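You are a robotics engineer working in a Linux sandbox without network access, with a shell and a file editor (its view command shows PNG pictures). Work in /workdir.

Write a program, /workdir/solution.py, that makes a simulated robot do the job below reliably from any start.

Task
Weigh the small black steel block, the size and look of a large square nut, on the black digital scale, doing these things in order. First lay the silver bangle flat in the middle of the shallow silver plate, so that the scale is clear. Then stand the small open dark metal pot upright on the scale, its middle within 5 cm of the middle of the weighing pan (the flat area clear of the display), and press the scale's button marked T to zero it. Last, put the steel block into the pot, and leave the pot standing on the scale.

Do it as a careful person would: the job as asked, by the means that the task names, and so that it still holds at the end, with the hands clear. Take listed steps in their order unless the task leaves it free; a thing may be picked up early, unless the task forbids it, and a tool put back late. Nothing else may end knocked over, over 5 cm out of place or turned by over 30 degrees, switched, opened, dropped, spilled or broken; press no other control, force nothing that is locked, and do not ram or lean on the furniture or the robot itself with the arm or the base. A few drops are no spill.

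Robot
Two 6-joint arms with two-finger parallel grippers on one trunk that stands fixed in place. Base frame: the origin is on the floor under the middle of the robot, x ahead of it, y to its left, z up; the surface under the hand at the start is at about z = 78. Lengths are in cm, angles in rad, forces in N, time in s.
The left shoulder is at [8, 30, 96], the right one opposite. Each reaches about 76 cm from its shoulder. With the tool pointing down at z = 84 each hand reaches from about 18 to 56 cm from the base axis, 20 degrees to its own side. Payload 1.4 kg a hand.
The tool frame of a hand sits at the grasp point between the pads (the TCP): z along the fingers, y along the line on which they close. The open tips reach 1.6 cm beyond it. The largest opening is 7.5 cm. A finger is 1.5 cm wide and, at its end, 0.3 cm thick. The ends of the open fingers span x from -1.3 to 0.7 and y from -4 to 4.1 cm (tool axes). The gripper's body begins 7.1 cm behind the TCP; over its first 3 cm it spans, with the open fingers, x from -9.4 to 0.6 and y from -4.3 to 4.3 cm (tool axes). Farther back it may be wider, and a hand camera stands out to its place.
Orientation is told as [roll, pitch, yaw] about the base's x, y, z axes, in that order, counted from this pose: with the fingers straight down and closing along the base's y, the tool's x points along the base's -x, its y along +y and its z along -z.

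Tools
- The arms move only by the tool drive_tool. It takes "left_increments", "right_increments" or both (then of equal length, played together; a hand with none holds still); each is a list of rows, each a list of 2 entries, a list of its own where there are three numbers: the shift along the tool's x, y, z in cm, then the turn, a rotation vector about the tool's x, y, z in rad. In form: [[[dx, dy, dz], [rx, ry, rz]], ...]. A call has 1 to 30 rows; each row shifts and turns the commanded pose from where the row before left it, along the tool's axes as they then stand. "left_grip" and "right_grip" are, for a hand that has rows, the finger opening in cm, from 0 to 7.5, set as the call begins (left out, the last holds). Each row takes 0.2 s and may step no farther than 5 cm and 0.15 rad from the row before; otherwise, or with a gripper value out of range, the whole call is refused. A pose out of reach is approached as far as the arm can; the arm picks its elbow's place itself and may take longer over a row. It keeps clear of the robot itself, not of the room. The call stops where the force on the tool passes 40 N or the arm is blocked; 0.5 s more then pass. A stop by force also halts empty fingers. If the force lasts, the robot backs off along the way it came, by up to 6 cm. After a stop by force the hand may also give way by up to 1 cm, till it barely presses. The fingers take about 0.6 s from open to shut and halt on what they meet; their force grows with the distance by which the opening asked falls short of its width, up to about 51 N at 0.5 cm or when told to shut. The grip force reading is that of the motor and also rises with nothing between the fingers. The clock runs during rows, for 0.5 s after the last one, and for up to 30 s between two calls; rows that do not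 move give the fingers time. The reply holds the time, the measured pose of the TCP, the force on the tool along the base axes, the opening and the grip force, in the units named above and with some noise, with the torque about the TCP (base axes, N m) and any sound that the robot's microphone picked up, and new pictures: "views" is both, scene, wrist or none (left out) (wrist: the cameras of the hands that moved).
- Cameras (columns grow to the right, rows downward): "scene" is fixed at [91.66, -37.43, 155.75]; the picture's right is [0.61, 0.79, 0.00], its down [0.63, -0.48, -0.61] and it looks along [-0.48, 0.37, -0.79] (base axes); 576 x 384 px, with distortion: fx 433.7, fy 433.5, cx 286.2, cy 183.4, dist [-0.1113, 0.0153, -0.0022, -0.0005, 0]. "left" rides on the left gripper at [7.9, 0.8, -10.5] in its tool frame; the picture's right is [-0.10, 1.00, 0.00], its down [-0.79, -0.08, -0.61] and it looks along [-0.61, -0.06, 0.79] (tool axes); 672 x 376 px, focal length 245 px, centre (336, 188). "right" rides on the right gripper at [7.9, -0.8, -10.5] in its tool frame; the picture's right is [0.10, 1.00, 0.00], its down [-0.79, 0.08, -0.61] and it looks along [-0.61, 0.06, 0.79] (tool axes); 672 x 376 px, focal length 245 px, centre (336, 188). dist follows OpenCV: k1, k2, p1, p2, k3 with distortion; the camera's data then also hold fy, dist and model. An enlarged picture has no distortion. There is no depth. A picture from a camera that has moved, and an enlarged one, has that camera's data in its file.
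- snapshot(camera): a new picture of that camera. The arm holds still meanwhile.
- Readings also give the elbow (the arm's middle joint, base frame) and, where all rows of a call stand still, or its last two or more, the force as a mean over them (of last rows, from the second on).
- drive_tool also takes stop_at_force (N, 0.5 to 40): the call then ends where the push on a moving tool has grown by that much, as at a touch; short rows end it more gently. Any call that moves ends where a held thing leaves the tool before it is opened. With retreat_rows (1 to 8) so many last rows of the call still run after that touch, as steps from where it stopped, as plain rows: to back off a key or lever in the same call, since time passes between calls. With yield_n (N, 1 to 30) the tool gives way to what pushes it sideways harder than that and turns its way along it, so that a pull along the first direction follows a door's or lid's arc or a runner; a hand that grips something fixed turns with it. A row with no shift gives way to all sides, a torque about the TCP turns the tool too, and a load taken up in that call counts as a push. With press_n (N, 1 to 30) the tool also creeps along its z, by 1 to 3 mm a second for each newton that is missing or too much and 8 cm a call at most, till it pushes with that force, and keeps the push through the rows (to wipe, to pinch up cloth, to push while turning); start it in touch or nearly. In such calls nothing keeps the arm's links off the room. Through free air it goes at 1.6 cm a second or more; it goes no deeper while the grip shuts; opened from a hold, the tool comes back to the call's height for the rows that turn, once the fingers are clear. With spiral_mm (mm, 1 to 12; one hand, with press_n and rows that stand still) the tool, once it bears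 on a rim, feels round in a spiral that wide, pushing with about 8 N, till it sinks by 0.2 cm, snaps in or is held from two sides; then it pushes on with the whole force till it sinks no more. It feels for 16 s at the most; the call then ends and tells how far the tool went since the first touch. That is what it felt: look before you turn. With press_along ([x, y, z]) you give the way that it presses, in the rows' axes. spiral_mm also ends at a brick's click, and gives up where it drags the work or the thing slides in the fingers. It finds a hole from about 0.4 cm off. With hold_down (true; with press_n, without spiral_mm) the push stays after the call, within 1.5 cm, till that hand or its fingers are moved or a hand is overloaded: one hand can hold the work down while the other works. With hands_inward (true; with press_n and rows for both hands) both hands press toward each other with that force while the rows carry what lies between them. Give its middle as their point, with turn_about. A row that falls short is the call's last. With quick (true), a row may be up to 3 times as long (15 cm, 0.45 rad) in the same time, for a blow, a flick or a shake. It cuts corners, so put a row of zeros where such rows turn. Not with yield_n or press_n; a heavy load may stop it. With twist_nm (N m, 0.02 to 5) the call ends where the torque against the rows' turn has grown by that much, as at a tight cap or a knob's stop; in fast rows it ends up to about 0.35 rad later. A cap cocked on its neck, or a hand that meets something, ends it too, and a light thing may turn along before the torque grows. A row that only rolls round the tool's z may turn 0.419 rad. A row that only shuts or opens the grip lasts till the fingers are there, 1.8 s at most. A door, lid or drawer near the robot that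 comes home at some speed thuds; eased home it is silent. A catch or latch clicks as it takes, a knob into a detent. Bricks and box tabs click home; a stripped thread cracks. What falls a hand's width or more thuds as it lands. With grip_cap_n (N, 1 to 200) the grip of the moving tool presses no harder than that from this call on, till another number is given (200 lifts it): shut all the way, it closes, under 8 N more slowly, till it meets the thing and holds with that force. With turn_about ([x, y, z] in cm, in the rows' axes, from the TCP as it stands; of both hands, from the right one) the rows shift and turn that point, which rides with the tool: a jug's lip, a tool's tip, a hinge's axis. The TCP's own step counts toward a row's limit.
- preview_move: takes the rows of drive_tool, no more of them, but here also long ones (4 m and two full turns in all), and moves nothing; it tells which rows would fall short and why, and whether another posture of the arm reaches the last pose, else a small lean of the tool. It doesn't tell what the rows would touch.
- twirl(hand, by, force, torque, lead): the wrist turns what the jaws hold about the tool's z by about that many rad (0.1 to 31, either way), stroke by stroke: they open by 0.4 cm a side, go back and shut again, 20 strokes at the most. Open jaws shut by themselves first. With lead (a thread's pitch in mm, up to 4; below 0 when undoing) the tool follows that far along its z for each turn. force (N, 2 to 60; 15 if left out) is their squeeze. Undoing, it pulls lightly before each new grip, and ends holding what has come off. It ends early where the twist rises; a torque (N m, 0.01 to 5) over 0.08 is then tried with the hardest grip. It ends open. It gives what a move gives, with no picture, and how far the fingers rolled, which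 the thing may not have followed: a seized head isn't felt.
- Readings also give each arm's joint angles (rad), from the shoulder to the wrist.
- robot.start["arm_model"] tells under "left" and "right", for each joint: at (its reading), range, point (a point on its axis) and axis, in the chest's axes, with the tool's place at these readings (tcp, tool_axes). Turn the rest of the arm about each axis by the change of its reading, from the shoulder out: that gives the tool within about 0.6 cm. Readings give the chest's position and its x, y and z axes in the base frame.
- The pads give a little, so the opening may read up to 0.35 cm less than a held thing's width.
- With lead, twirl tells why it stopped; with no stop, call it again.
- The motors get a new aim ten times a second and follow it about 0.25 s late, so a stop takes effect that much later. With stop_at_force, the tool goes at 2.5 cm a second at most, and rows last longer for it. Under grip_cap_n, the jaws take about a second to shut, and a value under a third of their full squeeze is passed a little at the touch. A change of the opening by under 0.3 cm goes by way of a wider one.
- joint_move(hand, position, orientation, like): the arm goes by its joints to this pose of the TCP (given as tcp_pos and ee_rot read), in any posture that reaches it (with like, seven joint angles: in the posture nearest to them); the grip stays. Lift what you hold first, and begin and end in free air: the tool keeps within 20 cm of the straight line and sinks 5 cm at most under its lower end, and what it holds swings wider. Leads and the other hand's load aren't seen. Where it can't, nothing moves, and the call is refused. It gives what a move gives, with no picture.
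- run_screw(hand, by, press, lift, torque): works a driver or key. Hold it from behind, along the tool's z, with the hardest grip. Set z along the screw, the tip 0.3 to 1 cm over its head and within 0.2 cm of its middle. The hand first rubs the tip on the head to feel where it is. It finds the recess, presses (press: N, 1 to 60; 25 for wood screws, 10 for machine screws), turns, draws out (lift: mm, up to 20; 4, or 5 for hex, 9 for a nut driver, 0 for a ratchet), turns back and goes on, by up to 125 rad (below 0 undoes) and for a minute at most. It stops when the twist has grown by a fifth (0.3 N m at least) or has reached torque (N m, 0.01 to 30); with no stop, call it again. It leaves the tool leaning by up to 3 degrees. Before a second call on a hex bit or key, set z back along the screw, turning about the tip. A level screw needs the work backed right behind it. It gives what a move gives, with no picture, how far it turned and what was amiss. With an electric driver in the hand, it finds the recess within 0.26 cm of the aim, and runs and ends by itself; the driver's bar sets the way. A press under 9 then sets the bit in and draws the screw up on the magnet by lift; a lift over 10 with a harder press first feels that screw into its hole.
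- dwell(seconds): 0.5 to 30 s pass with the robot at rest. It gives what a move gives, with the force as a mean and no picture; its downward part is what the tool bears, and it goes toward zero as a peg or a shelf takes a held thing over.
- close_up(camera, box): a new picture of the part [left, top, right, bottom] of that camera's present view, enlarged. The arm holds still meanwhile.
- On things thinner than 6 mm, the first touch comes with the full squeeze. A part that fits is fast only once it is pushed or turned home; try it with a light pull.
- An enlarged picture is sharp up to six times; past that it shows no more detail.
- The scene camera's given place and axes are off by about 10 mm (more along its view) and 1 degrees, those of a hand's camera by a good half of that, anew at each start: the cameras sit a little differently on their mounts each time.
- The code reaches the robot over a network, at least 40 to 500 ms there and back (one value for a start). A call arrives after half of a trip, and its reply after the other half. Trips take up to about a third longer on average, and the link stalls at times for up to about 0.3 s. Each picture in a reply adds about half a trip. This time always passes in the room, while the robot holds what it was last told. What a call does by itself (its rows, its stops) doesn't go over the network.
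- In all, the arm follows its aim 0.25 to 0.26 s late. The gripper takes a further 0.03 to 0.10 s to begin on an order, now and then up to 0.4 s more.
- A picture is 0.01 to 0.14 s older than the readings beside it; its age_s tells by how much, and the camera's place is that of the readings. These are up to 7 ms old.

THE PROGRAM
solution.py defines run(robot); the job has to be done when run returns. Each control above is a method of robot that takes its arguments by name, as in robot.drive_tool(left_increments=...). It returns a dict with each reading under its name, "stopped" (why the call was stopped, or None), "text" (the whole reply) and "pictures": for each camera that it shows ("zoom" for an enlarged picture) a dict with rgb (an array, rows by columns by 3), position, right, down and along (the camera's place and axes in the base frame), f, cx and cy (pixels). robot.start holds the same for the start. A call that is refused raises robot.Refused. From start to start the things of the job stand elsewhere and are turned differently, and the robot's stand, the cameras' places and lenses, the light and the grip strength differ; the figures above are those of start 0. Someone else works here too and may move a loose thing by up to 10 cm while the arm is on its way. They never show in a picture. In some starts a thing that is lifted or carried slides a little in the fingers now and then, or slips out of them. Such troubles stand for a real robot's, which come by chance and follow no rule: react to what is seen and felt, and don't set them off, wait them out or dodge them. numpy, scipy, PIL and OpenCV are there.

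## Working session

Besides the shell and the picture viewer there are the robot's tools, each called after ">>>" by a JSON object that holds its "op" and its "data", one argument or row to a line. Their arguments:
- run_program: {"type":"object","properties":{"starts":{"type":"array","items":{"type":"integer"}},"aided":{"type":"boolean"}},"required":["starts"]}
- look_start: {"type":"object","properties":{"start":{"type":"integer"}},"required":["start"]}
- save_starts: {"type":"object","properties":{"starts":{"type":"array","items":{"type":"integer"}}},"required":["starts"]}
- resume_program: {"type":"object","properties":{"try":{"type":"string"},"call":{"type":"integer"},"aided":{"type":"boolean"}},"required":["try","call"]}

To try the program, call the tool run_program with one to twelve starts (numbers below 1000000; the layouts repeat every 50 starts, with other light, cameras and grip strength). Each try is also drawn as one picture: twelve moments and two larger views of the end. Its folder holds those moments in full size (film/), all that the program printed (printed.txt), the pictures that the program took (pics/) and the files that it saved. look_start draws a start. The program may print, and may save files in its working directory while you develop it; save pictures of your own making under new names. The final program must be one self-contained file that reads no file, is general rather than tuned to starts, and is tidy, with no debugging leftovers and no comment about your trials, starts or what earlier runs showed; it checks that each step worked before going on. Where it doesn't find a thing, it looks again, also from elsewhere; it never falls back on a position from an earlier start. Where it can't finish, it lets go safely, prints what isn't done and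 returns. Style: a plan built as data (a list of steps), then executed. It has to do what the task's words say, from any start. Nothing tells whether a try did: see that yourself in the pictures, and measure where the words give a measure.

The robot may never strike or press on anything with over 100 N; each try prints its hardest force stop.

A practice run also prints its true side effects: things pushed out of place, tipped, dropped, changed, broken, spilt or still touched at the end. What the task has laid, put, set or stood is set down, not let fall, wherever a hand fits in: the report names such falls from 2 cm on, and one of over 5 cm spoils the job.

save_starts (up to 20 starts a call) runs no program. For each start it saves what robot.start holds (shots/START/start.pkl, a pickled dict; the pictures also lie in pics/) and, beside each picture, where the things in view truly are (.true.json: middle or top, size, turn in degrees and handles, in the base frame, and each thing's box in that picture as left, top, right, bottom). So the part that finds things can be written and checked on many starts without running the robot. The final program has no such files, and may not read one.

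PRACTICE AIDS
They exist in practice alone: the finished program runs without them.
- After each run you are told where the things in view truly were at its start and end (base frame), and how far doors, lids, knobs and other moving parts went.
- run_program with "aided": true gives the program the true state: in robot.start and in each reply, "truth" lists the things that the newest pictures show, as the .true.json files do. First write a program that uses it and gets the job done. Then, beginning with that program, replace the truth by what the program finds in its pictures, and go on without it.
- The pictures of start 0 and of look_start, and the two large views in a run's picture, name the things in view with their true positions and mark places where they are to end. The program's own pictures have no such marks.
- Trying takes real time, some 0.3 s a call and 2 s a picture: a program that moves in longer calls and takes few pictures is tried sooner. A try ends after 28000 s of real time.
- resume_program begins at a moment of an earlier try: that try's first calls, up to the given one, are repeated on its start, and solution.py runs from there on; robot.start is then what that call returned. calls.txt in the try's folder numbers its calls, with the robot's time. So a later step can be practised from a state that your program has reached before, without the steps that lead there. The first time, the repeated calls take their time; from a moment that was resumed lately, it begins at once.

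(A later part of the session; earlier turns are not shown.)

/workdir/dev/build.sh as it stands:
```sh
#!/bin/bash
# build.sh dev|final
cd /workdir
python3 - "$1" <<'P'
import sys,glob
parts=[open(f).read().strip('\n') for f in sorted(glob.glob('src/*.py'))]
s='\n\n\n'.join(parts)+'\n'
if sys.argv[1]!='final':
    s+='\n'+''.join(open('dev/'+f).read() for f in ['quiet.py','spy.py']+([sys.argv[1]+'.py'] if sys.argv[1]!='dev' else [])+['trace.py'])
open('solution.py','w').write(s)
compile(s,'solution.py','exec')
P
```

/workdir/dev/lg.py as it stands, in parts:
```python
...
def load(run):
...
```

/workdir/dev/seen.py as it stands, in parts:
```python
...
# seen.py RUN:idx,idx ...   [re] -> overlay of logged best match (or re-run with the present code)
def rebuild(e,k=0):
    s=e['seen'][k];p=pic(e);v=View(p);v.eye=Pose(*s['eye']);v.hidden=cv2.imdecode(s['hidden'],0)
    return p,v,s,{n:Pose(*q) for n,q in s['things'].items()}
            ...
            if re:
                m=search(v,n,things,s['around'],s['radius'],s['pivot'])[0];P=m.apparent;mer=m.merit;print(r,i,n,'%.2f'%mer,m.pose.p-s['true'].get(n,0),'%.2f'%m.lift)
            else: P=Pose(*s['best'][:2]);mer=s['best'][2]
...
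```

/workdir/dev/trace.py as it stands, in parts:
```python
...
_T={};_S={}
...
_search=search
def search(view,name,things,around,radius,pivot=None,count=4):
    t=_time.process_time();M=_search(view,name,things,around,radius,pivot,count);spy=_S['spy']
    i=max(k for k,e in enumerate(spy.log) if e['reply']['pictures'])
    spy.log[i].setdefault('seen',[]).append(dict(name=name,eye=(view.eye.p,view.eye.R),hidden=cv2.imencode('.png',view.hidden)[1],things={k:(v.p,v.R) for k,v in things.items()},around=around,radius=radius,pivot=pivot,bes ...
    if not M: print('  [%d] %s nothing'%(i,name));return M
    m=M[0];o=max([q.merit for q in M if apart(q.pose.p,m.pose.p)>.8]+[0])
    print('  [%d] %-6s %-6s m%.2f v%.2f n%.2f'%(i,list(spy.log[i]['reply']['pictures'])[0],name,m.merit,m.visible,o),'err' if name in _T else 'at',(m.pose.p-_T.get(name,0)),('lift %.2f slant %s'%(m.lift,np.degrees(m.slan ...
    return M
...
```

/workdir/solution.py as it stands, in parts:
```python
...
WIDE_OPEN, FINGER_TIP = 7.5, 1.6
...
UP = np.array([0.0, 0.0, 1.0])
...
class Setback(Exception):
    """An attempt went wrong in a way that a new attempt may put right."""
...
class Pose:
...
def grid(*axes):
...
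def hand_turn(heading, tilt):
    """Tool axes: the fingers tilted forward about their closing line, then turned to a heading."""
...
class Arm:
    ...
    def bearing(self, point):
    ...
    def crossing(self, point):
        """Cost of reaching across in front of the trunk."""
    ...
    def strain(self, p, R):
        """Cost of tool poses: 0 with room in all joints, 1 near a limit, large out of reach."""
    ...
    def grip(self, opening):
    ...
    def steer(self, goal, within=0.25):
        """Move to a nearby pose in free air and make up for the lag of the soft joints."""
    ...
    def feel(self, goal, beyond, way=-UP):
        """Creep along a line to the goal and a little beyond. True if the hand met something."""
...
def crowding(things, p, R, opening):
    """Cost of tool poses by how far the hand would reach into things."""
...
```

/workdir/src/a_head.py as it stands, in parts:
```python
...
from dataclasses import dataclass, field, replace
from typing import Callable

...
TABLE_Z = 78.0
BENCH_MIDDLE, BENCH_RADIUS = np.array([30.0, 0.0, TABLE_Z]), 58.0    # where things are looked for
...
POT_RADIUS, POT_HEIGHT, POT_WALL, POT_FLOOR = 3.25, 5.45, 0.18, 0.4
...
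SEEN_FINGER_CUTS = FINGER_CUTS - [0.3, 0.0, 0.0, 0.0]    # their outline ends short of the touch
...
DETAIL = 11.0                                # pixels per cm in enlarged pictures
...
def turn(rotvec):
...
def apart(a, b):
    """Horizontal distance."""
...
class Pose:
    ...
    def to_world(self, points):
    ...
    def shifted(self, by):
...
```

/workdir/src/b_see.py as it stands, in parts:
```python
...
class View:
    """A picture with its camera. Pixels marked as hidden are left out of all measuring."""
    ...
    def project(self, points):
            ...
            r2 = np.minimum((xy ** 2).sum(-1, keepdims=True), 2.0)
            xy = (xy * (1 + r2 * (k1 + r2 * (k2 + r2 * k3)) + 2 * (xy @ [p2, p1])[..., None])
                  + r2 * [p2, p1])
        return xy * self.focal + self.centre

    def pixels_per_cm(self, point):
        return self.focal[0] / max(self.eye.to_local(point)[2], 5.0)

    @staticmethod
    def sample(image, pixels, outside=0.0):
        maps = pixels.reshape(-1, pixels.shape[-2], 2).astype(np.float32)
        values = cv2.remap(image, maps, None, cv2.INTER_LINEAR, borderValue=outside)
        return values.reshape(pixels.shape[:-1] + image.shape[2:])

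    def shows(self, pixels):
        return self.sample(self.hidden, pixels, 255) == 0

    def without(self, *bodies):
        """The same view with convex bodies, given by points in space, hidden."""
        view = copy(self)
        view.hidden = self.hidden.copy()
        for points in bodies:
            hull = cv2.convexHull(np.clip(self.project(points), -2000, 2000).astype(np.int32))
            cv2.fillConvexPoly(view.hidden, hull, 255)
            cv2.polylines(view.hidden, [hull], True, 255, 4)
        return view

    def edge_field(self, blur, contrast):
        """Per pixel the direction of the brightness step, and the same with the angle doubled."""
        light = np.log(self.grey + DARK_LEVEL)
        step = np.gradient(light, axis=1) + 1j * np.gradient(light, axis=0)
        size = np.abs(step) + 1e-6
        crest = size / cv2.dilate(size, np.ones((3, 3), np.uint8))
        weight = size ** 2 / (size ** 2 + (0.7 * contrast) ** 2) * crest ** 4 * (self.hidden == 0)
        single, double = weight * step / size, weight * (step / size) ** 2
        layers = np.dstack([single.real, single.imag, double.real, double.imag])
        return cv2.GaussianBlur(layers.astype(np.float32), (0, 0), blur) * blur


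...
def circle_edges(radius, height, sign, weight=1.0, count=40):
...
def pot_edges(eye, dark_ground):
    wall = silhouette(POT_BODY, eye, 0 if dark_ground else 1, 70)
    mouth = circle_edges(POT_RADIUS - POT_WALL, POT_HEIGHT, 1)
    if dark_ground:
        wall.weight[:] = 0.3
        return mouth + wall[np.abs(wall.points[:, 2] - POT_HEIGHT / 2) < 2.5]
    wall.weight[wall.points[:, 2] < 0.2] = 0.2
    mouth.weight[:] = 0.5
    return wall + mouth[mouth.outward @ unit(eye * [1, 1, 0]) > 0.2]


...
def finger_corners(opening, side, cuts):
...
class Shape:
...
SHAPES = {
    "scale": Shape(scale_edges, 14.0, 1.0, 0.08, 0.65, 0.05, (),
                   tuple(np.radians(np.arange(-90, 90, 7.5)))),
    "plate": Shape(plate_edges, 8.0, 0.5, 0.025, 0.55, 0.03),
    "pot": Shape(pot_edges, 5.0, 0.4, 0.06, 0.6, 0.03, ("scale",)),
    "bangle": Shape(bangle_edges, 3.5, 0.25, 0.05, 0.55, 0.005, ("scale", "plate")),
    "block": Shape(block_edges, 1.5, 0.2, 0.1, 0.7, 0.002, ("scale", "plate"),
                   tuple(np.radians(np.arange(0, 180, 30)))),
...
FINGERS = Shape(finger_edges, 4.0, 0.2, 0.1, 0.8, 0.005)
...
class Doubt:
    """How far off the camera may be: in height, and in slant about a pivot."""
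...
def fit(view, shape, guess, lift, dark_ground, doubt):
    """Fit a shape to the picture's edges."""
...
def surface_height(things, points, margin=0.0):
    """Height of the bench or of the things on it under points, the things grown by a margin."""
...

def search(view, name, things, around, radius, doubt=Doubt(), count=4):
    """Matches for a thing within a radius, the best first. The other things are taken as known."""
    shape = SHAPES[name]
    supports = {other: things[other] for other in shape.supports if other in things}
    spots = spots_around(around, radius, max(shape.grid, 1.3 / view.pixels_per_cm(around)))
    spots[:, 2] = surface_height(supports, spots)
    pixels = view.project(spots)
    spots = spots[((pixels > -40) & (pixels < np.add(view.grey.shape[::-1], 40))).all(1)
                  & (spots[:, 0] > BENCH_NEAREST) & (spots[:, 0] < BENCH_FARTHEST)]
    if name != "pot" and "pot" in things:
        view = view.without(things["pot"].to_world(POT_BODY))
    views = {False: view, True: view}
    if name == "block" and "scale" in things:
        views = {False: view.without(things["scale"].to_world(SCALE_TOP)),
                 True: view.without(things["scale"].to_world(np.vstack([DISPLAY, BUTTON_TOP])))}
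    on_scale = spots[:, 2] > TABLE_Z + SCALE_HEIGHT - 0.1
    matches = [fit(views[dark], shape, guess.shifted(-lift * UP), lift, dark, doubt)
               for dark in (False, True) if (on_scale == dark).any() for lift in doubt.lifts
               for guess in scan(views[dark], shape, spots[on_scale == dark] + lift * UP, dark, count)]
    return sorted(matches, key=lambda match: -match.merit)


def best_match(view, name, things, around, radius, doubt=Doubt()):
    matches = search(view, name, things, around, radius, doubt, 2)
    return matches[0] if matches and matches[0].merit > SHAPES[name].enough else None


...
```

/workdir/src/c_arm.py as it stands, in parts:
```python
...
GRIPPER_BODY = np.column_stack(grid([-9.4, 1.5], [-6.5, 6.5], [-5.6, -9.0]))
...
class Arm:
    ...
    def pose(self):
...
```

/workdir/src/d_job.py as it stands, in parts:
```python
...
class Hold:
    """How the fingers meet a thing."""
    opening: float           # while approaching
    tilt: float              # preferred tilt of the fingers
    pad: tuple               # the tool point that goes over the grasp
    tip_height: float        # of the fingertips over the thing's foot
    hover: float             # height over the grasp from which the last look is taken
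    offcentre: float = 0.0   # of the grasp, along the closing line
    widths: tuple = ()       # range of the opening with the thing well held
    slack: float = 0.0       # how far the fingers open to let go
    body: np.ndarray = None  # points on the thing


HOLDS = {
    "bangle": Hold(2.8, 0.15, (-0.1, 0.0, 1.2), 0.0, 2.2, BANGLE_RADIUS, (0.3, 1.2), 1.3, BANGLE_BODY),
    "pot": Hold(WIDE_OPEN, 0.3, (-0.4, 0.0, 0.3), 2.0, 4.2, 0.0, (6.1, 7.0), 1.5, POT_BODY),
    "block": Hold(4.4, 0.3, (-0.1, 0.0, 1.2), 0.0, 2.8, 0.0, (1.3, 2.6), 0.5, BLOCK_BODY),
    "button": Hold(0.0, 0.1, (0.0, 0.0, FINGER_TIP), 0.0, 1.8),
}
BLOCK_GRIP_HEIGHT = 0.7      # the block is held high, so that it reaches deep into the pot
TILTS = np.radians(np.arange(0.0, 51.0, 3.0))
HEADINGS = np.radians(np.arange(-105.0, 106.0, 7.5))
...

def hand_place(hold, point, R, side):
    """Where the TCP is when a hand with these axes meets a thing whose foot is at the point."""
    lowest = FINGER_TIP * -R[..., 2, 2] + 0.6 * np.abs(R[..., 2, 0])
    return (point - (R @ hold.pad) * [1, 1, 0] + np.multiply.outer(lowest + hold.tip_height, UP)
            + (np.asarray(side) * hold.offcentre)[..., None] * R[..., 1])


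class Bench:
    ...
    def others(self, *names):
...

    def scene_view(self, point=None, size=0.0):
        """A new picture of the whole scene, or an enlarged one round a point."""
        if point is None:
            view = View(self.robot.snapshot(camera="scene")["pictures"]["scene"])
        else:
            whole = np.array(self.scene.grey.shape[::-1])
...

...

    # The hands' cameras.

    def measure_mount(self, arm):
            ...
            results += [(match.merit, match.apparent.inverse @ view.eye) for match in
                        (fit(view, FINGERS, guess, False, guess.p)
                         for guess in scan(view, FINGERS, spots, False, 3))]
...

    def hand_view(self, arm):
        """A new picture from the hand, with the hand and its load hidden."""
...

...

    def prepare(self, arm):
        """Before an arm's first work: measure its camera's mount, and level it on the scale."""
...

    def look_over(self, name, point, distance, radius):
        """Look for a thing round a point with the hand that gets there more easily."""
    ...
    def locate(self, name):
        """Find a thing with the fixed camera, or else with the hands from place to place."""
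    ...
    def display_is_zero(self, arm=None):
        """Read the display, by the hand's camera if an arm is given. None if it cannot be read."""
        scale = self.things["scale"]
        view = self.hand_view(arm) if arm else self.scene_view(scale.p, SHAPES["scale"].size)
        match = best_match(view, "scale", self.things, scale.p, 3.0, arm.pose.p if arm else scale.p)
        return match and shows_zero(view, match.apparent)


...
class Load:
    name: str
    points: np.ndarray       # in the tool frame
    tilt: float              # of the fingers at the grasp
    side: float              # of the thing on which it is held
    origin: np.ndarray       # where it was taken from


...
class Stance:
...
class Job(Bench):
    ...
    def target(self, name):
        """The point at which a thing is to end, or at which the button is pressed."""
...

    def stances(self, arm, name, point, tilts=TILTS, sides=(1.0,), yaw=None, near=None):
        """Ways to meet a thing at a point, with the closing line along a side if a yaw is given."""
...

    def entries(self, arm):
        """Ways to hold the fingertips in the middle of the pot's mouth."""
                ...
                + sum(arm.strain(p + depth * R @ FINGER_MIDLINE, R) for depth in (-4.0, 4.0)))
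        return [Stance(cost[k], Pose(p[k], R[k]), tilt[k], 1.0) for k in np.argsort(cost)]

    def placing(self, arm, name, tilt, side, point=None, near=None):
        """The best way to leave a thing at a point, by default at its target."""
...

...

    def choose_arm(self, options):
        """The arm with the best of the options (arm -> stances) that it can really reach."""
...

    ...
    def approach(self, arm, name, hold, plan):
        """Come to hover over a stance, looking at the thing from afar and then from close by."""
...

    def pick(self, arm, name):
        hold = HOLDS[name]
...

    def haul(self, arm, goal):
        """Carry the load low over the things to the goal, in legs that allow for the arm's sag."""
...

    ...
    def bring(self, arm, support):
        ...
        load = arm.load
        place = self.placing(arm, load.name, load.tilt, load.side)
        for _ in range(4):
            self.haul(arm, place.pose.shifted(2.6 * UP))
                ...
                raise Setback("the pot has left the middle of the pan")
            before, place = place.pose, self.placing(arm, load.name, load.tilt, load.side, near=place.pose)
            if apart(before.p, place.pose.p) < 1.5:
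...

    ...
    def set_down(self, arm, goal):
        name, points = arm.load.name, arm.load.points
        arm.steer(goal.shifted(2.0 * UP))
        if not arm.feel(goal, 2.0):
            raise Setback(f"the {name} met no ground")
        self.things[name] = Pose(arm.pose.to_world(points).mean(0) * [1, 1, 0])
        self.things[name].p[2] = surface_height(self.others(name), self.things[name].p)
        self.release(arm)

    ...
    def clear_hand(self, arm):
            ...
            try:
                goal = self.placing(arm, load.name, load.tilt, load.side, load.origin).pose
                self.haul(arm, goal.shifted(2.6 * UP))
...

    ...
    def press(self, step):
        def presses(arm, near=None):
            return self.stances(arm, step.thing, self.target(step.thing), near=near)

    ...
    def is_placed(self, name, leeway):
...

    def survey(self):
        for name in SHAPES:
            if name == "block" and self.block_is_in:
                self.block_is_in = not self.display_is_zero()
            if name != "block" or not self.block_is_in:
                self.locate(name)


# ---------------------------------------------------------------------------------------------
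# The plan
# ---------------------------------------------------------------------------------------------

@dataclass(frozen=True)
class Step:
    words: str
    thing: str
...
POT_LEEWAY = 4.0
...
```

```bash
cd /workdir && python3 - <<'P'
s=open('src/b_see.py').read()
s=s.replace('''        return mouth + wall[np.abs(wall.points[:, 2] - POT_HEIGHT / 2) < 2.5]
''','''        return (mouth + circle_edges(POT_RADIUS + 0.05, POT_HEIGHT, -1, 0.6, 37)
                + wall[np.abs(wall.points[:, 2] - POT_HEIGHT / 2) < 2.5])
''')
s=s.replace('"pot": Shape(pot_edges, 5.0, 0.4, 0.06, 0.6, 0.03, ("scale",))','"pot": Shape(pot_edges, 5.0, 0.3, 0.04, 0.52, 0.03, ("scale",))')
s=s.replace('0.25, 0.05, 0.55, 0.005, ("scale", "plate"))','0.25, 0.05, 0.48, 0.005, ("scale", "plate"))')
s=s.replace("Shape(scale_edges, 14.0, 1.0, 0.08, 0.65, 0.05, (),","Shape(scale_edges, 14.0, 1.0, 0.08, 0.6, 0.05, (),")
s=s.replace("0.2, 0.1, 0.7, 0.002,","0.2, 0.1, 0.66, 0.002,")
s=s.replace("    matches = search(view, name, things, around, radius, doubt, 2)\n","    matches = search(view, name, things, around, radius, doubt)\n").replace("doubt=Doubt(), count=4):","doubt=Doubt(), count=3):")
s=s.replace('''    shape = SHAPES[name]
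    supports = {other''','''    shape = SHAPES[name]
    if name == "scale" and name in things:
        shape = replace(shape, yaws=tuple(things[name].yaw + np.radians(np.arange(-15, 16, 7.5))))
    supports = {other''')
open('src/b_see.py','w').write(s)

s=open('src/d_job.py').read()
a=s.index("    def scene_view(");b=s.index("    # The hands' cameras.")
s=s[:a]+'''    def scene_view(self, point=None):
        """A new picture of the whole scene, or an enlarged one round a point."""
        if point is None:
            view = View(self.robot.snapshot(camera="scene")["pictures"]["scene"])
        else:
            whole = np.array(self.scene.grey.shape[::-1])
            half = whole / 2 * min(self.scene.pixels_per_cm(point) / DETAIL, 1.0)
            middle = np.clip(self.scene.project(point + self.scene_error), half, whole - half)
            box = [int(edge) for edge in np.r_[middle - half, middle + half]]
            view = View(self.robot.close_up(camera="scene", box=box)["pictures"]["zoom"])
        view.eye = view.eye.shifted(-self.scene_error)
        return view

    def scene_guesses(self, name):
        """Places at which a thing may be: where it was, then what looks like it on the bench."""
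        if name in self.things:
            yield self.things[name].p
        tried = []
        for rough in search(self.scene_view(), name, self.things, BENCH_MIDDLE, BENCH_RADIUS, count=8):
            if rough.merit > 0.8 * SHAPES[name].enough and all(apart(rough.pose.p, p) > 3.0 for p in tried):
                tried.append(rough.pose.p)
                yield rough.pose.p

    def spot(self, name):
        """Look for a thing with the fixed camera."""
        for guess in islice(self.scene_guesses(name), 4):
            match = best_match(self.scene_view(guess), name, self.things, guess, 4.0)
            if match:
                self.things[name] = match.pose
                return True
        return False

'''+s[b:]
s=s.replace("fit(view, FINGERS, guess, False, guess.p)","fit(view, FINGERS, guess, 0.0, False, Doubt(5.0, FINGERS.slant))")
a=s.index("    def hand_view(");b=s.index("    def prepare(")
s=s[:a]+'''    @staticmethod
    def hand_view(arm, picture):
        """A picture from the hand, with the hand and its load hidden."""
        bodies = [finger_corners(arm.width, side, SEEN_FINGER_CUTS) for side in (-1, 1)] + [GRIPPER_BODY]
        if arm.load and arm.load.name != "bangle":
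            bodies.append(arm.load.points)
        return View(picture, arm.pose @ arm.camera).without(*(arm.pose.to_world(body) for body in bodies))

    def measure(self, arm, picture, name, around, radius, height_doubt):
        """Find a thing in a hand's picture. Since it stands level, it also corrects the hand's pose."""
        doubt = Doubt(height_doubt, SHAPES[name].slant, arm.pose.p)
        match = best_match(self.hand_view(arm, picture), name, self.things, around, radius, doubt)
        if match:
            self.things[name] = match.pose
            arm.rise -= match.lift
            arm.skew = arm.read.R.T @ turn(-match.slant) @ arm.pose.R
        return bool(match)

    def sight(self, arm, name, around=None, radius=13.0):
        """Measure a thing with the hand's camera, after the support that it was last seen on."""
        around = self.things[name].p if around is None else around
        picture, height_doubt = arm.picture(), 0.3 if name == "block" else 0.8
        for support in self.others(name).keys() & SHAPES[name].supports:
            under = self.things[support]
            if (surface_height({support: under}, around) > TABLE_Z
                    and self.measure(arm, picture, support, under.p, radius, 0.8)):
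                height_doubt = 0.25
        return self.measure(arm, picture, name, around, radius, height_doubt)

'''+s[b:]
s=s.replace('''        view = self.hand_view(arm) if arm else self.scene_view(scale.p, SHAPES["scale"].size)
        match = best_match(view, "scale", self.things, scale.p, 3.0, arm.pose.p if arm else scale.p)
''','''        view = self.hand_view(arm, arm.picture()) if arm else self.scene_view(scale.p)
        match = best_match(view, "scale", self.things, scale.p, 4.0, Doubt(0.8, SHAPES["scale"].slant))
''')
open('src/d_job.py','w').write(s)
s=open('src/a_head.py').read()
s=s.replace("from typing import Callable","from itertools import islice\nfrom typing import Callable")
open('src/a_head.py','w').write(s)
P
```

```text
(no output)
```

```bash
cd /workdir && python3 - <<'P'
s=open('src/d_job.py').read()
s=s.replace('''def hand_place(hold, point, R, side):
    """Where the TCP is when a hand with these axes meets a thing whose foot is at the point."""
    lowest = FINGER_TIP * -R[..., 2, 2] + 0.6 * np.abs(R[..., 2, 0])
    return (point - (R @ hold.pad) * [1, 1, 0] + np.multiply.outer(lowest + hold.tip_height, UP)
            + (np.asarray(side) * hold.offcentre)[..., None] * R[..., 1])
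''','''def hand_place(hold, point, R, side):
    """Where the TCP is when hands with these axes meet a thing whose foot is at the point."""
    lowest = FINGER_TIP * -R[:, 2, 2] + 0.6 * np.abs(R[:, 2, 0])
    return (point - (R @ hold.pad) * [1, 1, 0] + np.multiply.outer(lowest + hold.tip_height, UP)
            + side[:, None] * hold.offcentre * R[..., 1])
''')
s=s.replace('''    points: np.ndarray       # in the tool frame
    tilt: float              # of the fingers at the grasp
    side: float              # of the thing on which it is held
    origin: np.ndarray       # where it was taken from
''','''    seat: Pose               # in the tool frame
    tilt: float              # of the fingers at the grasp
    origin: np.ndarray       # where it was taken from

    @property
    def points(self):
        return self.seat.to_world(HOLDS[self.name].body)
''')
s=s.replace('''    tilt: float
    side: float

''','''    tilt: float

''')
a=s.index("    def stances(");b=s.index("    def entries(")
s=s[:a]+'''    def stances(self, arm, name, point, near=None, load=None):
        """Ways to meet a thing at a point, or to leave a load there, the best first."""
        hold = HOLDS[name]
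        sides = (-1.0, 1.0) if hold.offcentre and not load else (1.0,)
        if name == "block" and not load:
            side, tilt, quarter, askew = grid(sides, TILTS, np.arange(4), [-0.2, 0.0, 0.2])
            heading = self.things[name].yaw + quarter * np.pi / 2 + askew
            swing = (heading - arm.bearing(point) + np.pi) % (2 * np.pi) - np.pi
            cost = 0.3 * swing ** 2 + 0.4 * (quarter % 2) + 5.0 * np.abs(askew)
        else:
            side, tilt, swing = grid(sides, [load.tilt] if load else TILTS, HEADINGS)
            cost = 0.3 * swing ** 2
        R = hand_turn(arm.bearing(point) + swing, tilt)
        p = point - R @ load.seat.p if load else hand_place(hold, point, R, side)
        cost += (((tilt - hold.tilt) / 0.5) ** 2 + arm.crossing(point) + arm.strain(p, R)
                 + arm.strain(p + (hold.hover + 2.0) * UP, R)
                 + crowding(self.others(name), p, R, hold.opening))
        if near:
            cost += 0.5 * np.abs(R - near.R).max((1, 2)) + 0.1 * apart(p, near.p)
        return [Stance(cost[k], Pose(p[k], R[k]), tilt[k]) for k in np.argsort(cost)]

'''+s[b:]
s=s.replace("tilt[k], 1.0) for k","tilt[k]) for k")
a=s.index("    def placing(");b=s.index("    def choose_arm(")
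s=s[:a]+'''    def placing(self, arm, load, near=None):
        """The best way to leave a load at its target."""
        if load.name == "block":
            return self.entries(arm)[0]
        return self.stances(arm, load.name, self.target(load.name), near, load)[0]

    def grasps(self, arm, name, near=None):
        """Grasps, the best first, each counted together with the placing that it allows."""
        thing, options = self.things[name], {}
        for grasp in self.stances(arm, name, thing.p, near):
            load = Load(name, grasp.pose.inverse @ thing, grasp.tilt, thing.p)
            kind = grasp.tilt, round(load.seat.p[1])
            if kind not in options:
                options[kind] = replace(grasp, cost=grasp.cost + self.placing(arm, load).cost)
        return sorted(options.values(), key=lambda grasp: grasp.cost)

'''+s[b:]
a=s.index("    def pick(");b=s.index("    def haul(")
s=s[:a]+'''    def look_between_fingers(self, arm, name):
        return self.measure(arm, arm.picture(), name, self.things[name].p, 2.0, 0.15)

    def pick(self, arm, name):
        hold = HOLDS[name]
        grasp = self.approach(arm, name, hold, lambda near: self.grasps(arm, name, near)[0])
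        touched = arm.feel(grasp.pose, 0.0 if hold.tip_height else 1.8)
        if arm.pose.p[2] > grasp.pose.p[2] + 1.2:
            raise Setback(f"the fingers landed on the {name}")
        if touched and not hold.tip_height:
            arm.rise += grasp.pose.p[2] - arm.pose.p[2]
        if name == "block":
            aimed_at = self.things[name].p
            arm.steer(grasp.pose.shifted(BLOCK_GRIP_HEIGHT * UP), 0.2)
            if not self.look_between_fingers(arm, name):
                raise Setback("the block is not between the fingers")
            arm.steer(grasp.pose.shifted(self.things[name].p - aimed_at + BLOCK_GRIP_HEIGHT * UP), 0.2)
        arm.grip(0.0)
        if not hold.widths[0] < arm.width < hold.widths[1]:
            arm.grip(hold.opening)
            raise Setback(f"the fingers did not close well on the {name}")
        if name != "block":
            self.look_between_fingers(arm, name)
        arm.load = Load(name, arm.pose.inverse @ self.things[name], grasp.tilt, self.things[name].p)

'''+s[b:]
s=s.replace("place = self.placing(arm, load.name, load.tilt, load.side)\n        for _","place = self.placing(arm, load)\n        for _")
s=s.replace("self.placing(arm, load.name, load.tilt, load.side, near=place.pose)","self.placing(arm, load, place.pose)")
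s=s.replace("goal = self.placing(arm, load.name, load.tilt, load.side, load.origin).pose","goal = self.stances(arm, load.name, load.origin, load=load)[0].pose")
s=s.replace('''        name, points = arm.load.name, arm.load.points
''','''        name = arm.load.name
''').replace('''        self.things[name] = Pose(arm.pose.to_world(points).mean(0) * [1, 1, 0])
''','''        self.things[name] = Pose(arm.pose.to_world(arm.load.seat.p))
''')
s=s.replace("self.target(step.thing), near=near)","self.target(step.thing), near)")
a=s.index("    def survey(");b=s.index("# -----",a)
s=s[:a]+'''    def survey(self):
        """Find all things anew. A block that the scale feels and that isn't on the pan is in the pot."""
        for name in ("scale", "plate", "pot", "bangle"):
            self.locate(name)
        if self.block_is_in:
            self.block_is_in = not self.display_is_zero()
        if self.block_is_in or self.spot("block"):
            return
        if self.zeroed and self.is_placed("pot", POT_LEEWAY) and self.display_is_zero() is False:
            self.block_is_in = not self.look_over("block", self.target("pot"), 16.0, 14.0)
        else:
            self.locate("block")


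'''+s[b:]
open('src/d_job.py','w').write(s)

s=open('dev/trace.py').read()
s=s.replace("pivot=None,count=4):","doubt=Doubt(),count=3):").replace("around,radius,pivot,count)","around,radius,doubt,count)").replace("pivot=pivot,","doubt=(doubt.height,doubt.slant,doubt.pivot),").replace("if pivot is not None else","if doubt.pivot is not None else")
s=s.replace("'err' if name in _T else 'at',(m.pose.p-_T.get(name,0))","'err' if name in _T else 'at',(m.pose.p-_T.get(name,0))")
open('dev/trace.py','w').write(s)
s=open('dev/seen.py').read()
s=s.replace("s['pivot'])[0]","Doubt(*s['doubt']))[0]")
s=s.replace("def rebuild(e,k=0):","def rebuild(e,k=-1):")
open('dev/seen.py','w').write(s)
P
dev/build.sh dev && python3 -m pyflakes solution.py 2>/dev/null | head
```

```text
(no output)
```

>>> {"op": "run_program", "data": {
  "starts": [0,1,2,3,5,9],
  "aided": true
}}

```text
start 0: the program ran to its end; ended at 343 s after 241 calls; force stops 0; side effects: none; picture: runs/008_start0/film.png
truly, at the start (base frame, cm): silver bangle middle [48.8, -6.6, 80.1], turned -90.0 degrees; silver plate top [64.3, 19.6, 78.5], turned -101.0 degrees; punch pot middle [59.2, -29.6, 80.7], turned -70.0 degrees; scale pan top [48.8, -6.6, 79.8], turned -90.0 degrees; scale tare button middle [38.4, -12.1, 79.9], slid to -0.0 (shut 0.0, open 0.2); steel die block middle [41.1, 20.7, 78.8], turned 106.0 degrees; scale middle [47.0, -6.6, 78.9], turned -90.0 degrees; middle left upper drawer middle [42.7, -12.5, 63.7], slid to 0.0 (shut 0.0, open 34.0); silver offering plate middle [64.3, 19.6, 78.8], turned -101.0 degrees; far left upper drawer middle [42.7, 44.5, 63.7], slid to 0.0 (shut 0.0, open 34.0)
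truly, at the end (base frame, cm): silver bangle middle [64.8, 19.5, 78.8], turned -73.0 degrees; silver plate top [64.3, 19.6, 78.5], turned -101.0 degrees; punch pot middle [48.3, -6.2, 82.5], turned -37.0 degrees; scale pan top [48.8, -6.6, 79.8], turned -90.0 degrees; scale tare button middle [38.4, -12.1, 79.9], slid to -0.0 (shut 0.0, open 0.2); steel die block middle [49.4, -7.2, 81.0], turned 134.0 degrees; scale middle [47.0, -6.6, 78.9], turned -90.0 degrees; far left upper drawer middle [42.7, 44.5, 63.7], slid to 0.0 (shut 0.0, open 34.0)
truly, parts that move: scale tare button slides from 0 (shut) to 2 (open) mm: -0 at the start, -0 to 2 on the way, -0 at the end; middle left upper drawer slides from 0 (shut) to 340 (open) mm: 0 at the start, 0 to 0 on the way, 0 at the end; far left upper drawer slides from 0 (shut) to 340 (open) mm: 0 at the start, 0 to 0 on the way, 0 at the end; middle left lower drawer slides from 0 (shut) to 340 (open) mm: 0 at the start, 0 to 0 on the way, 0 at the end

start 1: the program ran to its end; ended at 551 s after 374 calls; force stops 0; side effects: none; picture: runs/008_start1/film.png
truly, at the start (base frame, cm): silver bangle middle [58.7, 0.0, 80.1], turned -90.0 degrees; silver plate top [66.2, 26.5, 78.5], turned -174.0 degrees; punch pot middle [60.9, -27.6, 80.7], turned -164.0 degrees; scale pan top [58.7, 0.0, 79.8], turned -90.0 degrees; scale tare button middle [48.3, -5.5, 79.9], slid to -0.0 (shut 0.0, open 0.2); steel die block middle [45.1, 24.7, 78.8], turned -41.0 degrees; scale middle [56.9, 0.0, 78.9], turned -90.0 degrees; middle left upper drawer middle [42.7, -12.5, 63.7], slid to 0.0 (shut 0.0, open 34.0)
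truly, at the end (base frame, cm): silver bangle middle [66.7, 26.5, 78.8], turned -52.0 degrees; silver plate top [66.2, 26.4, 78.5], turned -174.0 degrees; punch pot middle [59.2, 0.5, 82.5], turned -130.0 degrees; scale pan top [58.7, 0.0, 79.8], turned -90.0 degrees; scale tare button middle [48.3, -5.5, 79.9], slid to -0.0 (shut 0.0, open 0.2); steel die block middle [60.3, -0.2, 81.0], turned -26.0 degrees; far left upper drawer middle [42.7, 44.5, 63.7], slid to 0.0 (shut 0.0, open 34.0)
truly, parts that move: scale tare button slides from 0 (shut) to 2 (open) mm: -0 at the start, -0 to 2 on the way, -0 at the end; middle left upper drawer slides from 0 (shut) to 340 (open) mm: 0 at the start, 0 to 0 on the way, 0 at the end; far left upper drawer slides from 0 (shut) to 340 (open) mm: 0 at the start, 0 to 0 on the way, 0 at the end; middle left lower drawer slides from 0 (shut) to 340 (open) mm: 0 at the start, 0 to 0 on the way, 0 at the end; far left lower drawer slides from 0 (shut) to 340 (open) mm: 0 at the start, 0 to 0 on the way, 0 at the end

start 2: the program ran to its end; ended at 333 s after 233 calls; force stops 0; side effects: none; picture: runs/008_start2/film.png
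truly, at the start (base frame, cm): silver bangle middle [37.8, -5.0, 80.1], turned -90.0 degrees; silver plate top [45.0, 24.1, 78.5], turned 162.0 degrees; punch pot middle [50.3, -19.2, 80.7], turned -172.0 degrees; scale pan top [37.8, -5.0, 79.8], turned -90.0 degrees; scale tare button middle [27.4, -10.5, 79.9], slid to -0.0 (shut 0.0, open 0.2); steel die block middle [24.2, 11.0, 78.8], turned -86.0 degrees; scale middle [36.0, -5.0, 78.9], turned -90.0 degrees; silver offering plate middle [45.0, 24.1, 78.8], turned 162.0 degrees; middle left upper drawer middle [42.7, -17.5, 63.7], slid to 0.0 (shut 0.0, open 34.0)
truly, at the end (base frame, cm): silver bangle middle [45.1, 24.0, 78.8], turned -55.0 degrees; silver plate top [45.0, 24.0, 78.5], turned 162.0 degrees; punch pot middle [37.8, -4.4, 82.5], turned -147.0 degrees; scale pan top [37.8, -5.0, 79.8], turned -90.0 degrees; scale tare button middle [27.4, -10.5, 79.9], slid to -0.0 (shut 0.0, open 0.2); steel die block middle [38.3, -4.8, 81.0], turned -43.0 degrees; silver offering plate middle [45.0, 24.0, 78.8], turned 162.0 degrees; scale middle [36.0, -5.0, 78.9], turned -90.0 degrees; far left upper drawer middle [42.7, 39.5, 63.7], slid to 0.0 (shut 0.0, open 34.0)
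truly, parts that move: scale tare button slides from 0 (shut) to 2 (open) mm: -0 at the start, -0 to 2 on the way, -0 at the end; middle left upper drawer slides from 0 (shut) to 340 (open) mm: 0 at the start, 0 to 0 on the way, 0 at the end; far left upper drawer slides from 0 (shut) to 340 (open) mm: 0 at the start, 0 to 0 on the way, 0 at the end; middle left lower drawer slides from 0 (shut) to 340 (open) mm: 0 at the start, 0 to 0 on the way, 0 at the end; far left lower drawer slides from 0 (shut) to 340 (open) mm: 0 at the start, 0 to 0 on the way, 0 at the end

start 3: the program ran to its end; ended at 528 s after 309 calls; force stops 0; side effects: none; picture: runs/008_start3/film.png
truly, at the start (base frame, cm): silver bangle middle [48.8, -20.1, 80.1], turned -90.0 degrees; silver plate top [66.6, 3.2, 78.5], turned -54.0 degrees; punch pot middle [45.4, -42.3, 80.7], turned 129.0 degrees; scale pan top [48.8, -20.1, 79.8], turned -90.0 degrees; scale tare button middle [38.4, -25.6, 79.9], slid to -0.0 (shut 0.0, open 0.2); steel die block middle [27.7, -10.1, 78.8], turned -158.0 degrees; scale middle [47.0, -20.1, 78.9], turned -90.0 degrees; middle left upper drawer middle [42.7, -17.5, 63.7], slid to 0.0 (shut 0.0, open 34.0)
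truly, at the end (base frame, cm): silver bangle middle [67.3, 3.0, 78.8], turned -61.0 degrees; silver plate top [66.6, 3.2, 78.5], turned -54.0 degrees; punch pot middle [48.5, -20.6, 82.5], turned 160.0 degrees; scale pan top [48.8, -20.1, 79.8], turned -90.0 degrees; scale tare button middle [38.4, -25.6, 79.9], slid to -0.0 (shut 0.0, open 0.2); steel die block middle [49.2, -20.4, 81.0], turned -171.0 degrees; scale middle [47.0, -20.1, 78.9], turned -90.0 degrees
truly, parts that move: scale tare button slides from 0 (shut) to 2 (open) mm: -0 at the start, -0 to 2 on the way, -0 at the end; middle left upper drawer slides from 0 (shut) to 340 (open) mm: 0 at the start, 0 to 0 on the way, 0 at the end; far left upper drawer slides from 0 (shut) to 340 (open) mm: 0 at the start, 0 to 0 on the way, 0 at the end; middle left lower drawer slides from 0 (shut) to 340 (open) mm: 0 at the start, 0 to 0 on the way, 0 at the end

start 5: the program ran to its end; ended at 314 s after 230 calls; force stops 0; side effects: none; picture: runs/008_start5/film.png
truly, at the start (base frame, cm): silver bangle middle [31.5, 0.0, 80.1], turned -90.0 degrees; silver plate top [42.0, 32.6, 78.5], turned -13.0 degrees; punch pot middle [42.5, -18.1, 80.7], turned 141.0 degrees; scale pan top [31.5, 0.0, 79.8], turned -90.0 degrees; scale tare button middle [21.1, -5.5, 79.9], slid to -0.0 (shut 0.0, open 0.2); steel die block middle [20.8, 17.6, 78.8], turned -97.0 degrees; scale middle [29.7, 0.0, 78.9], turned -90.0 degrees; silver offering plate middle [42.0, 32.6, 78.8], turned -13.0 degrees; middle left upper drawer middle [37.7, -12.5, 63.7], slid to 0.0 (shut 0.0, open 34.0)
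truly, at the end (base frame, cm): silver bangle middle [42.2, 32.4, 78.8], turned -33.0 degrees; silver plate top [42.0, 32.6, 78.5], turned -13.0 degrees; punch pot middle [31.8, 0.7, 82.5], turned 173.0 degrees; scale pan top [31.5, 0.0, 79.8], turned -90.0 degrees; scale tare button middle [21.1, -5.5, 79.9], slid to -0.0 (shut 0.0, open 0.2); steel die block middle [20.8, 17.6, 78.8], turned -97.0 degrees; silver offering plate middle [42.0, 32.6, 78.8], turned -13.0 degrees; scale middle [29.7, 0.0, 78.9], turned -90.0 degrees
truly, parts that move: scale tare button slides from 0 (shut) to 2 (open) mm: -0 at the start, -0 to 2 on the way, -0 at the end; middle left upper drawer slides from 0 (shut) to 340 (open) mm: 0 at the start, 0 to 0 on the way, 0 at the end; far left upper drawer slides from 0 (shut) to 340 (open) mm: 0 at the start, 0 to 0 on the way, 0 at the end; far left lower drawer slides from 0 (shut) to 340 (open) mm: 0 at the start, 0 to 0 on the way, 0 at the end; middle left lower drawer slides from 0 (shut) to 340 (open) mm: 0 at the start, 0 to 0 on the way, 0 at the end

start 9: the program ran to its end; ended at 686 s after 327 calls; force stops 0; side effects: none; picture: runs/008_start9/film.png
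truly, at the start (base frame, cm): silver bangle middle [55.2, -10.0, 80.1], turned -90.0 degrees; silver plate top [54.6, 21.9, 78.5], turned -173.0 degrees; punch pot middle [53.7, -28.1, 80.7], turned 87.0 degrees; scale pan top [55.2, -10.0, 79.8], turned -90.0 degrees; scale tare button middle [44.8, -15.5, 79.9], slid to -0.0 (shut 0.0, open 0.2); steel die block middle [44.2, 9.4, 78.8], turned 85.0 degrees; silver offering plate middle [54.6, 21.9, 78.8], turned -173.0 degrees; scale middle [53.4, -10.0, 78.9], turned -90.0 degrees
truly, at the end (base frame, cm): silver bangle middle [55.0, 21.7, 78.8], turned -72.0 degrees; silver plate top [54.6, 21.9, 78.5], turned -173.0 degrees; punch pot middle [55.6, -9.8, 82.5], turned 104.0 degrees; scale pan top [55.2, -10.0, 79.8], turned -90.0 degrees; scale tare button middle [44.8, -15.5, 79.9], slid to -0.0 (shut 0.0, open 0.2); steel die block middle [44.2, 9.4, 78.8], turned 85.0 degrees; silver offering plate middle [54.6, 21.9, 78.8], turned -173.0 degrees; scale middle [53.4, -10.0, 78.9], turned -90.0 degrees
truly, parts that move: scale tare button slides from 0 (shut) to 2 (open) mm: -0 at the start, -0 to 2 on the way, -0 at the end; far left upper drawer slides from 0 (shut) to 340 (open) mm: 0 at the start, 0 to 0 on the way, 0 at the end; middle left upper drawer slides from 0 (shut) to 340 (open) mm: 0 at the start, 0 to 0 on the way, 0 at the end; middle left lower drawer slides from 0 (shut) to 340 (open) mm: 0 at the start, 0 to 0 on the way, 0 at the end; far left lower drawer slides from 0 (shut) to 340 (open) mm: 0 at the start, 0 to 0 on the way, 0 at the end
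```

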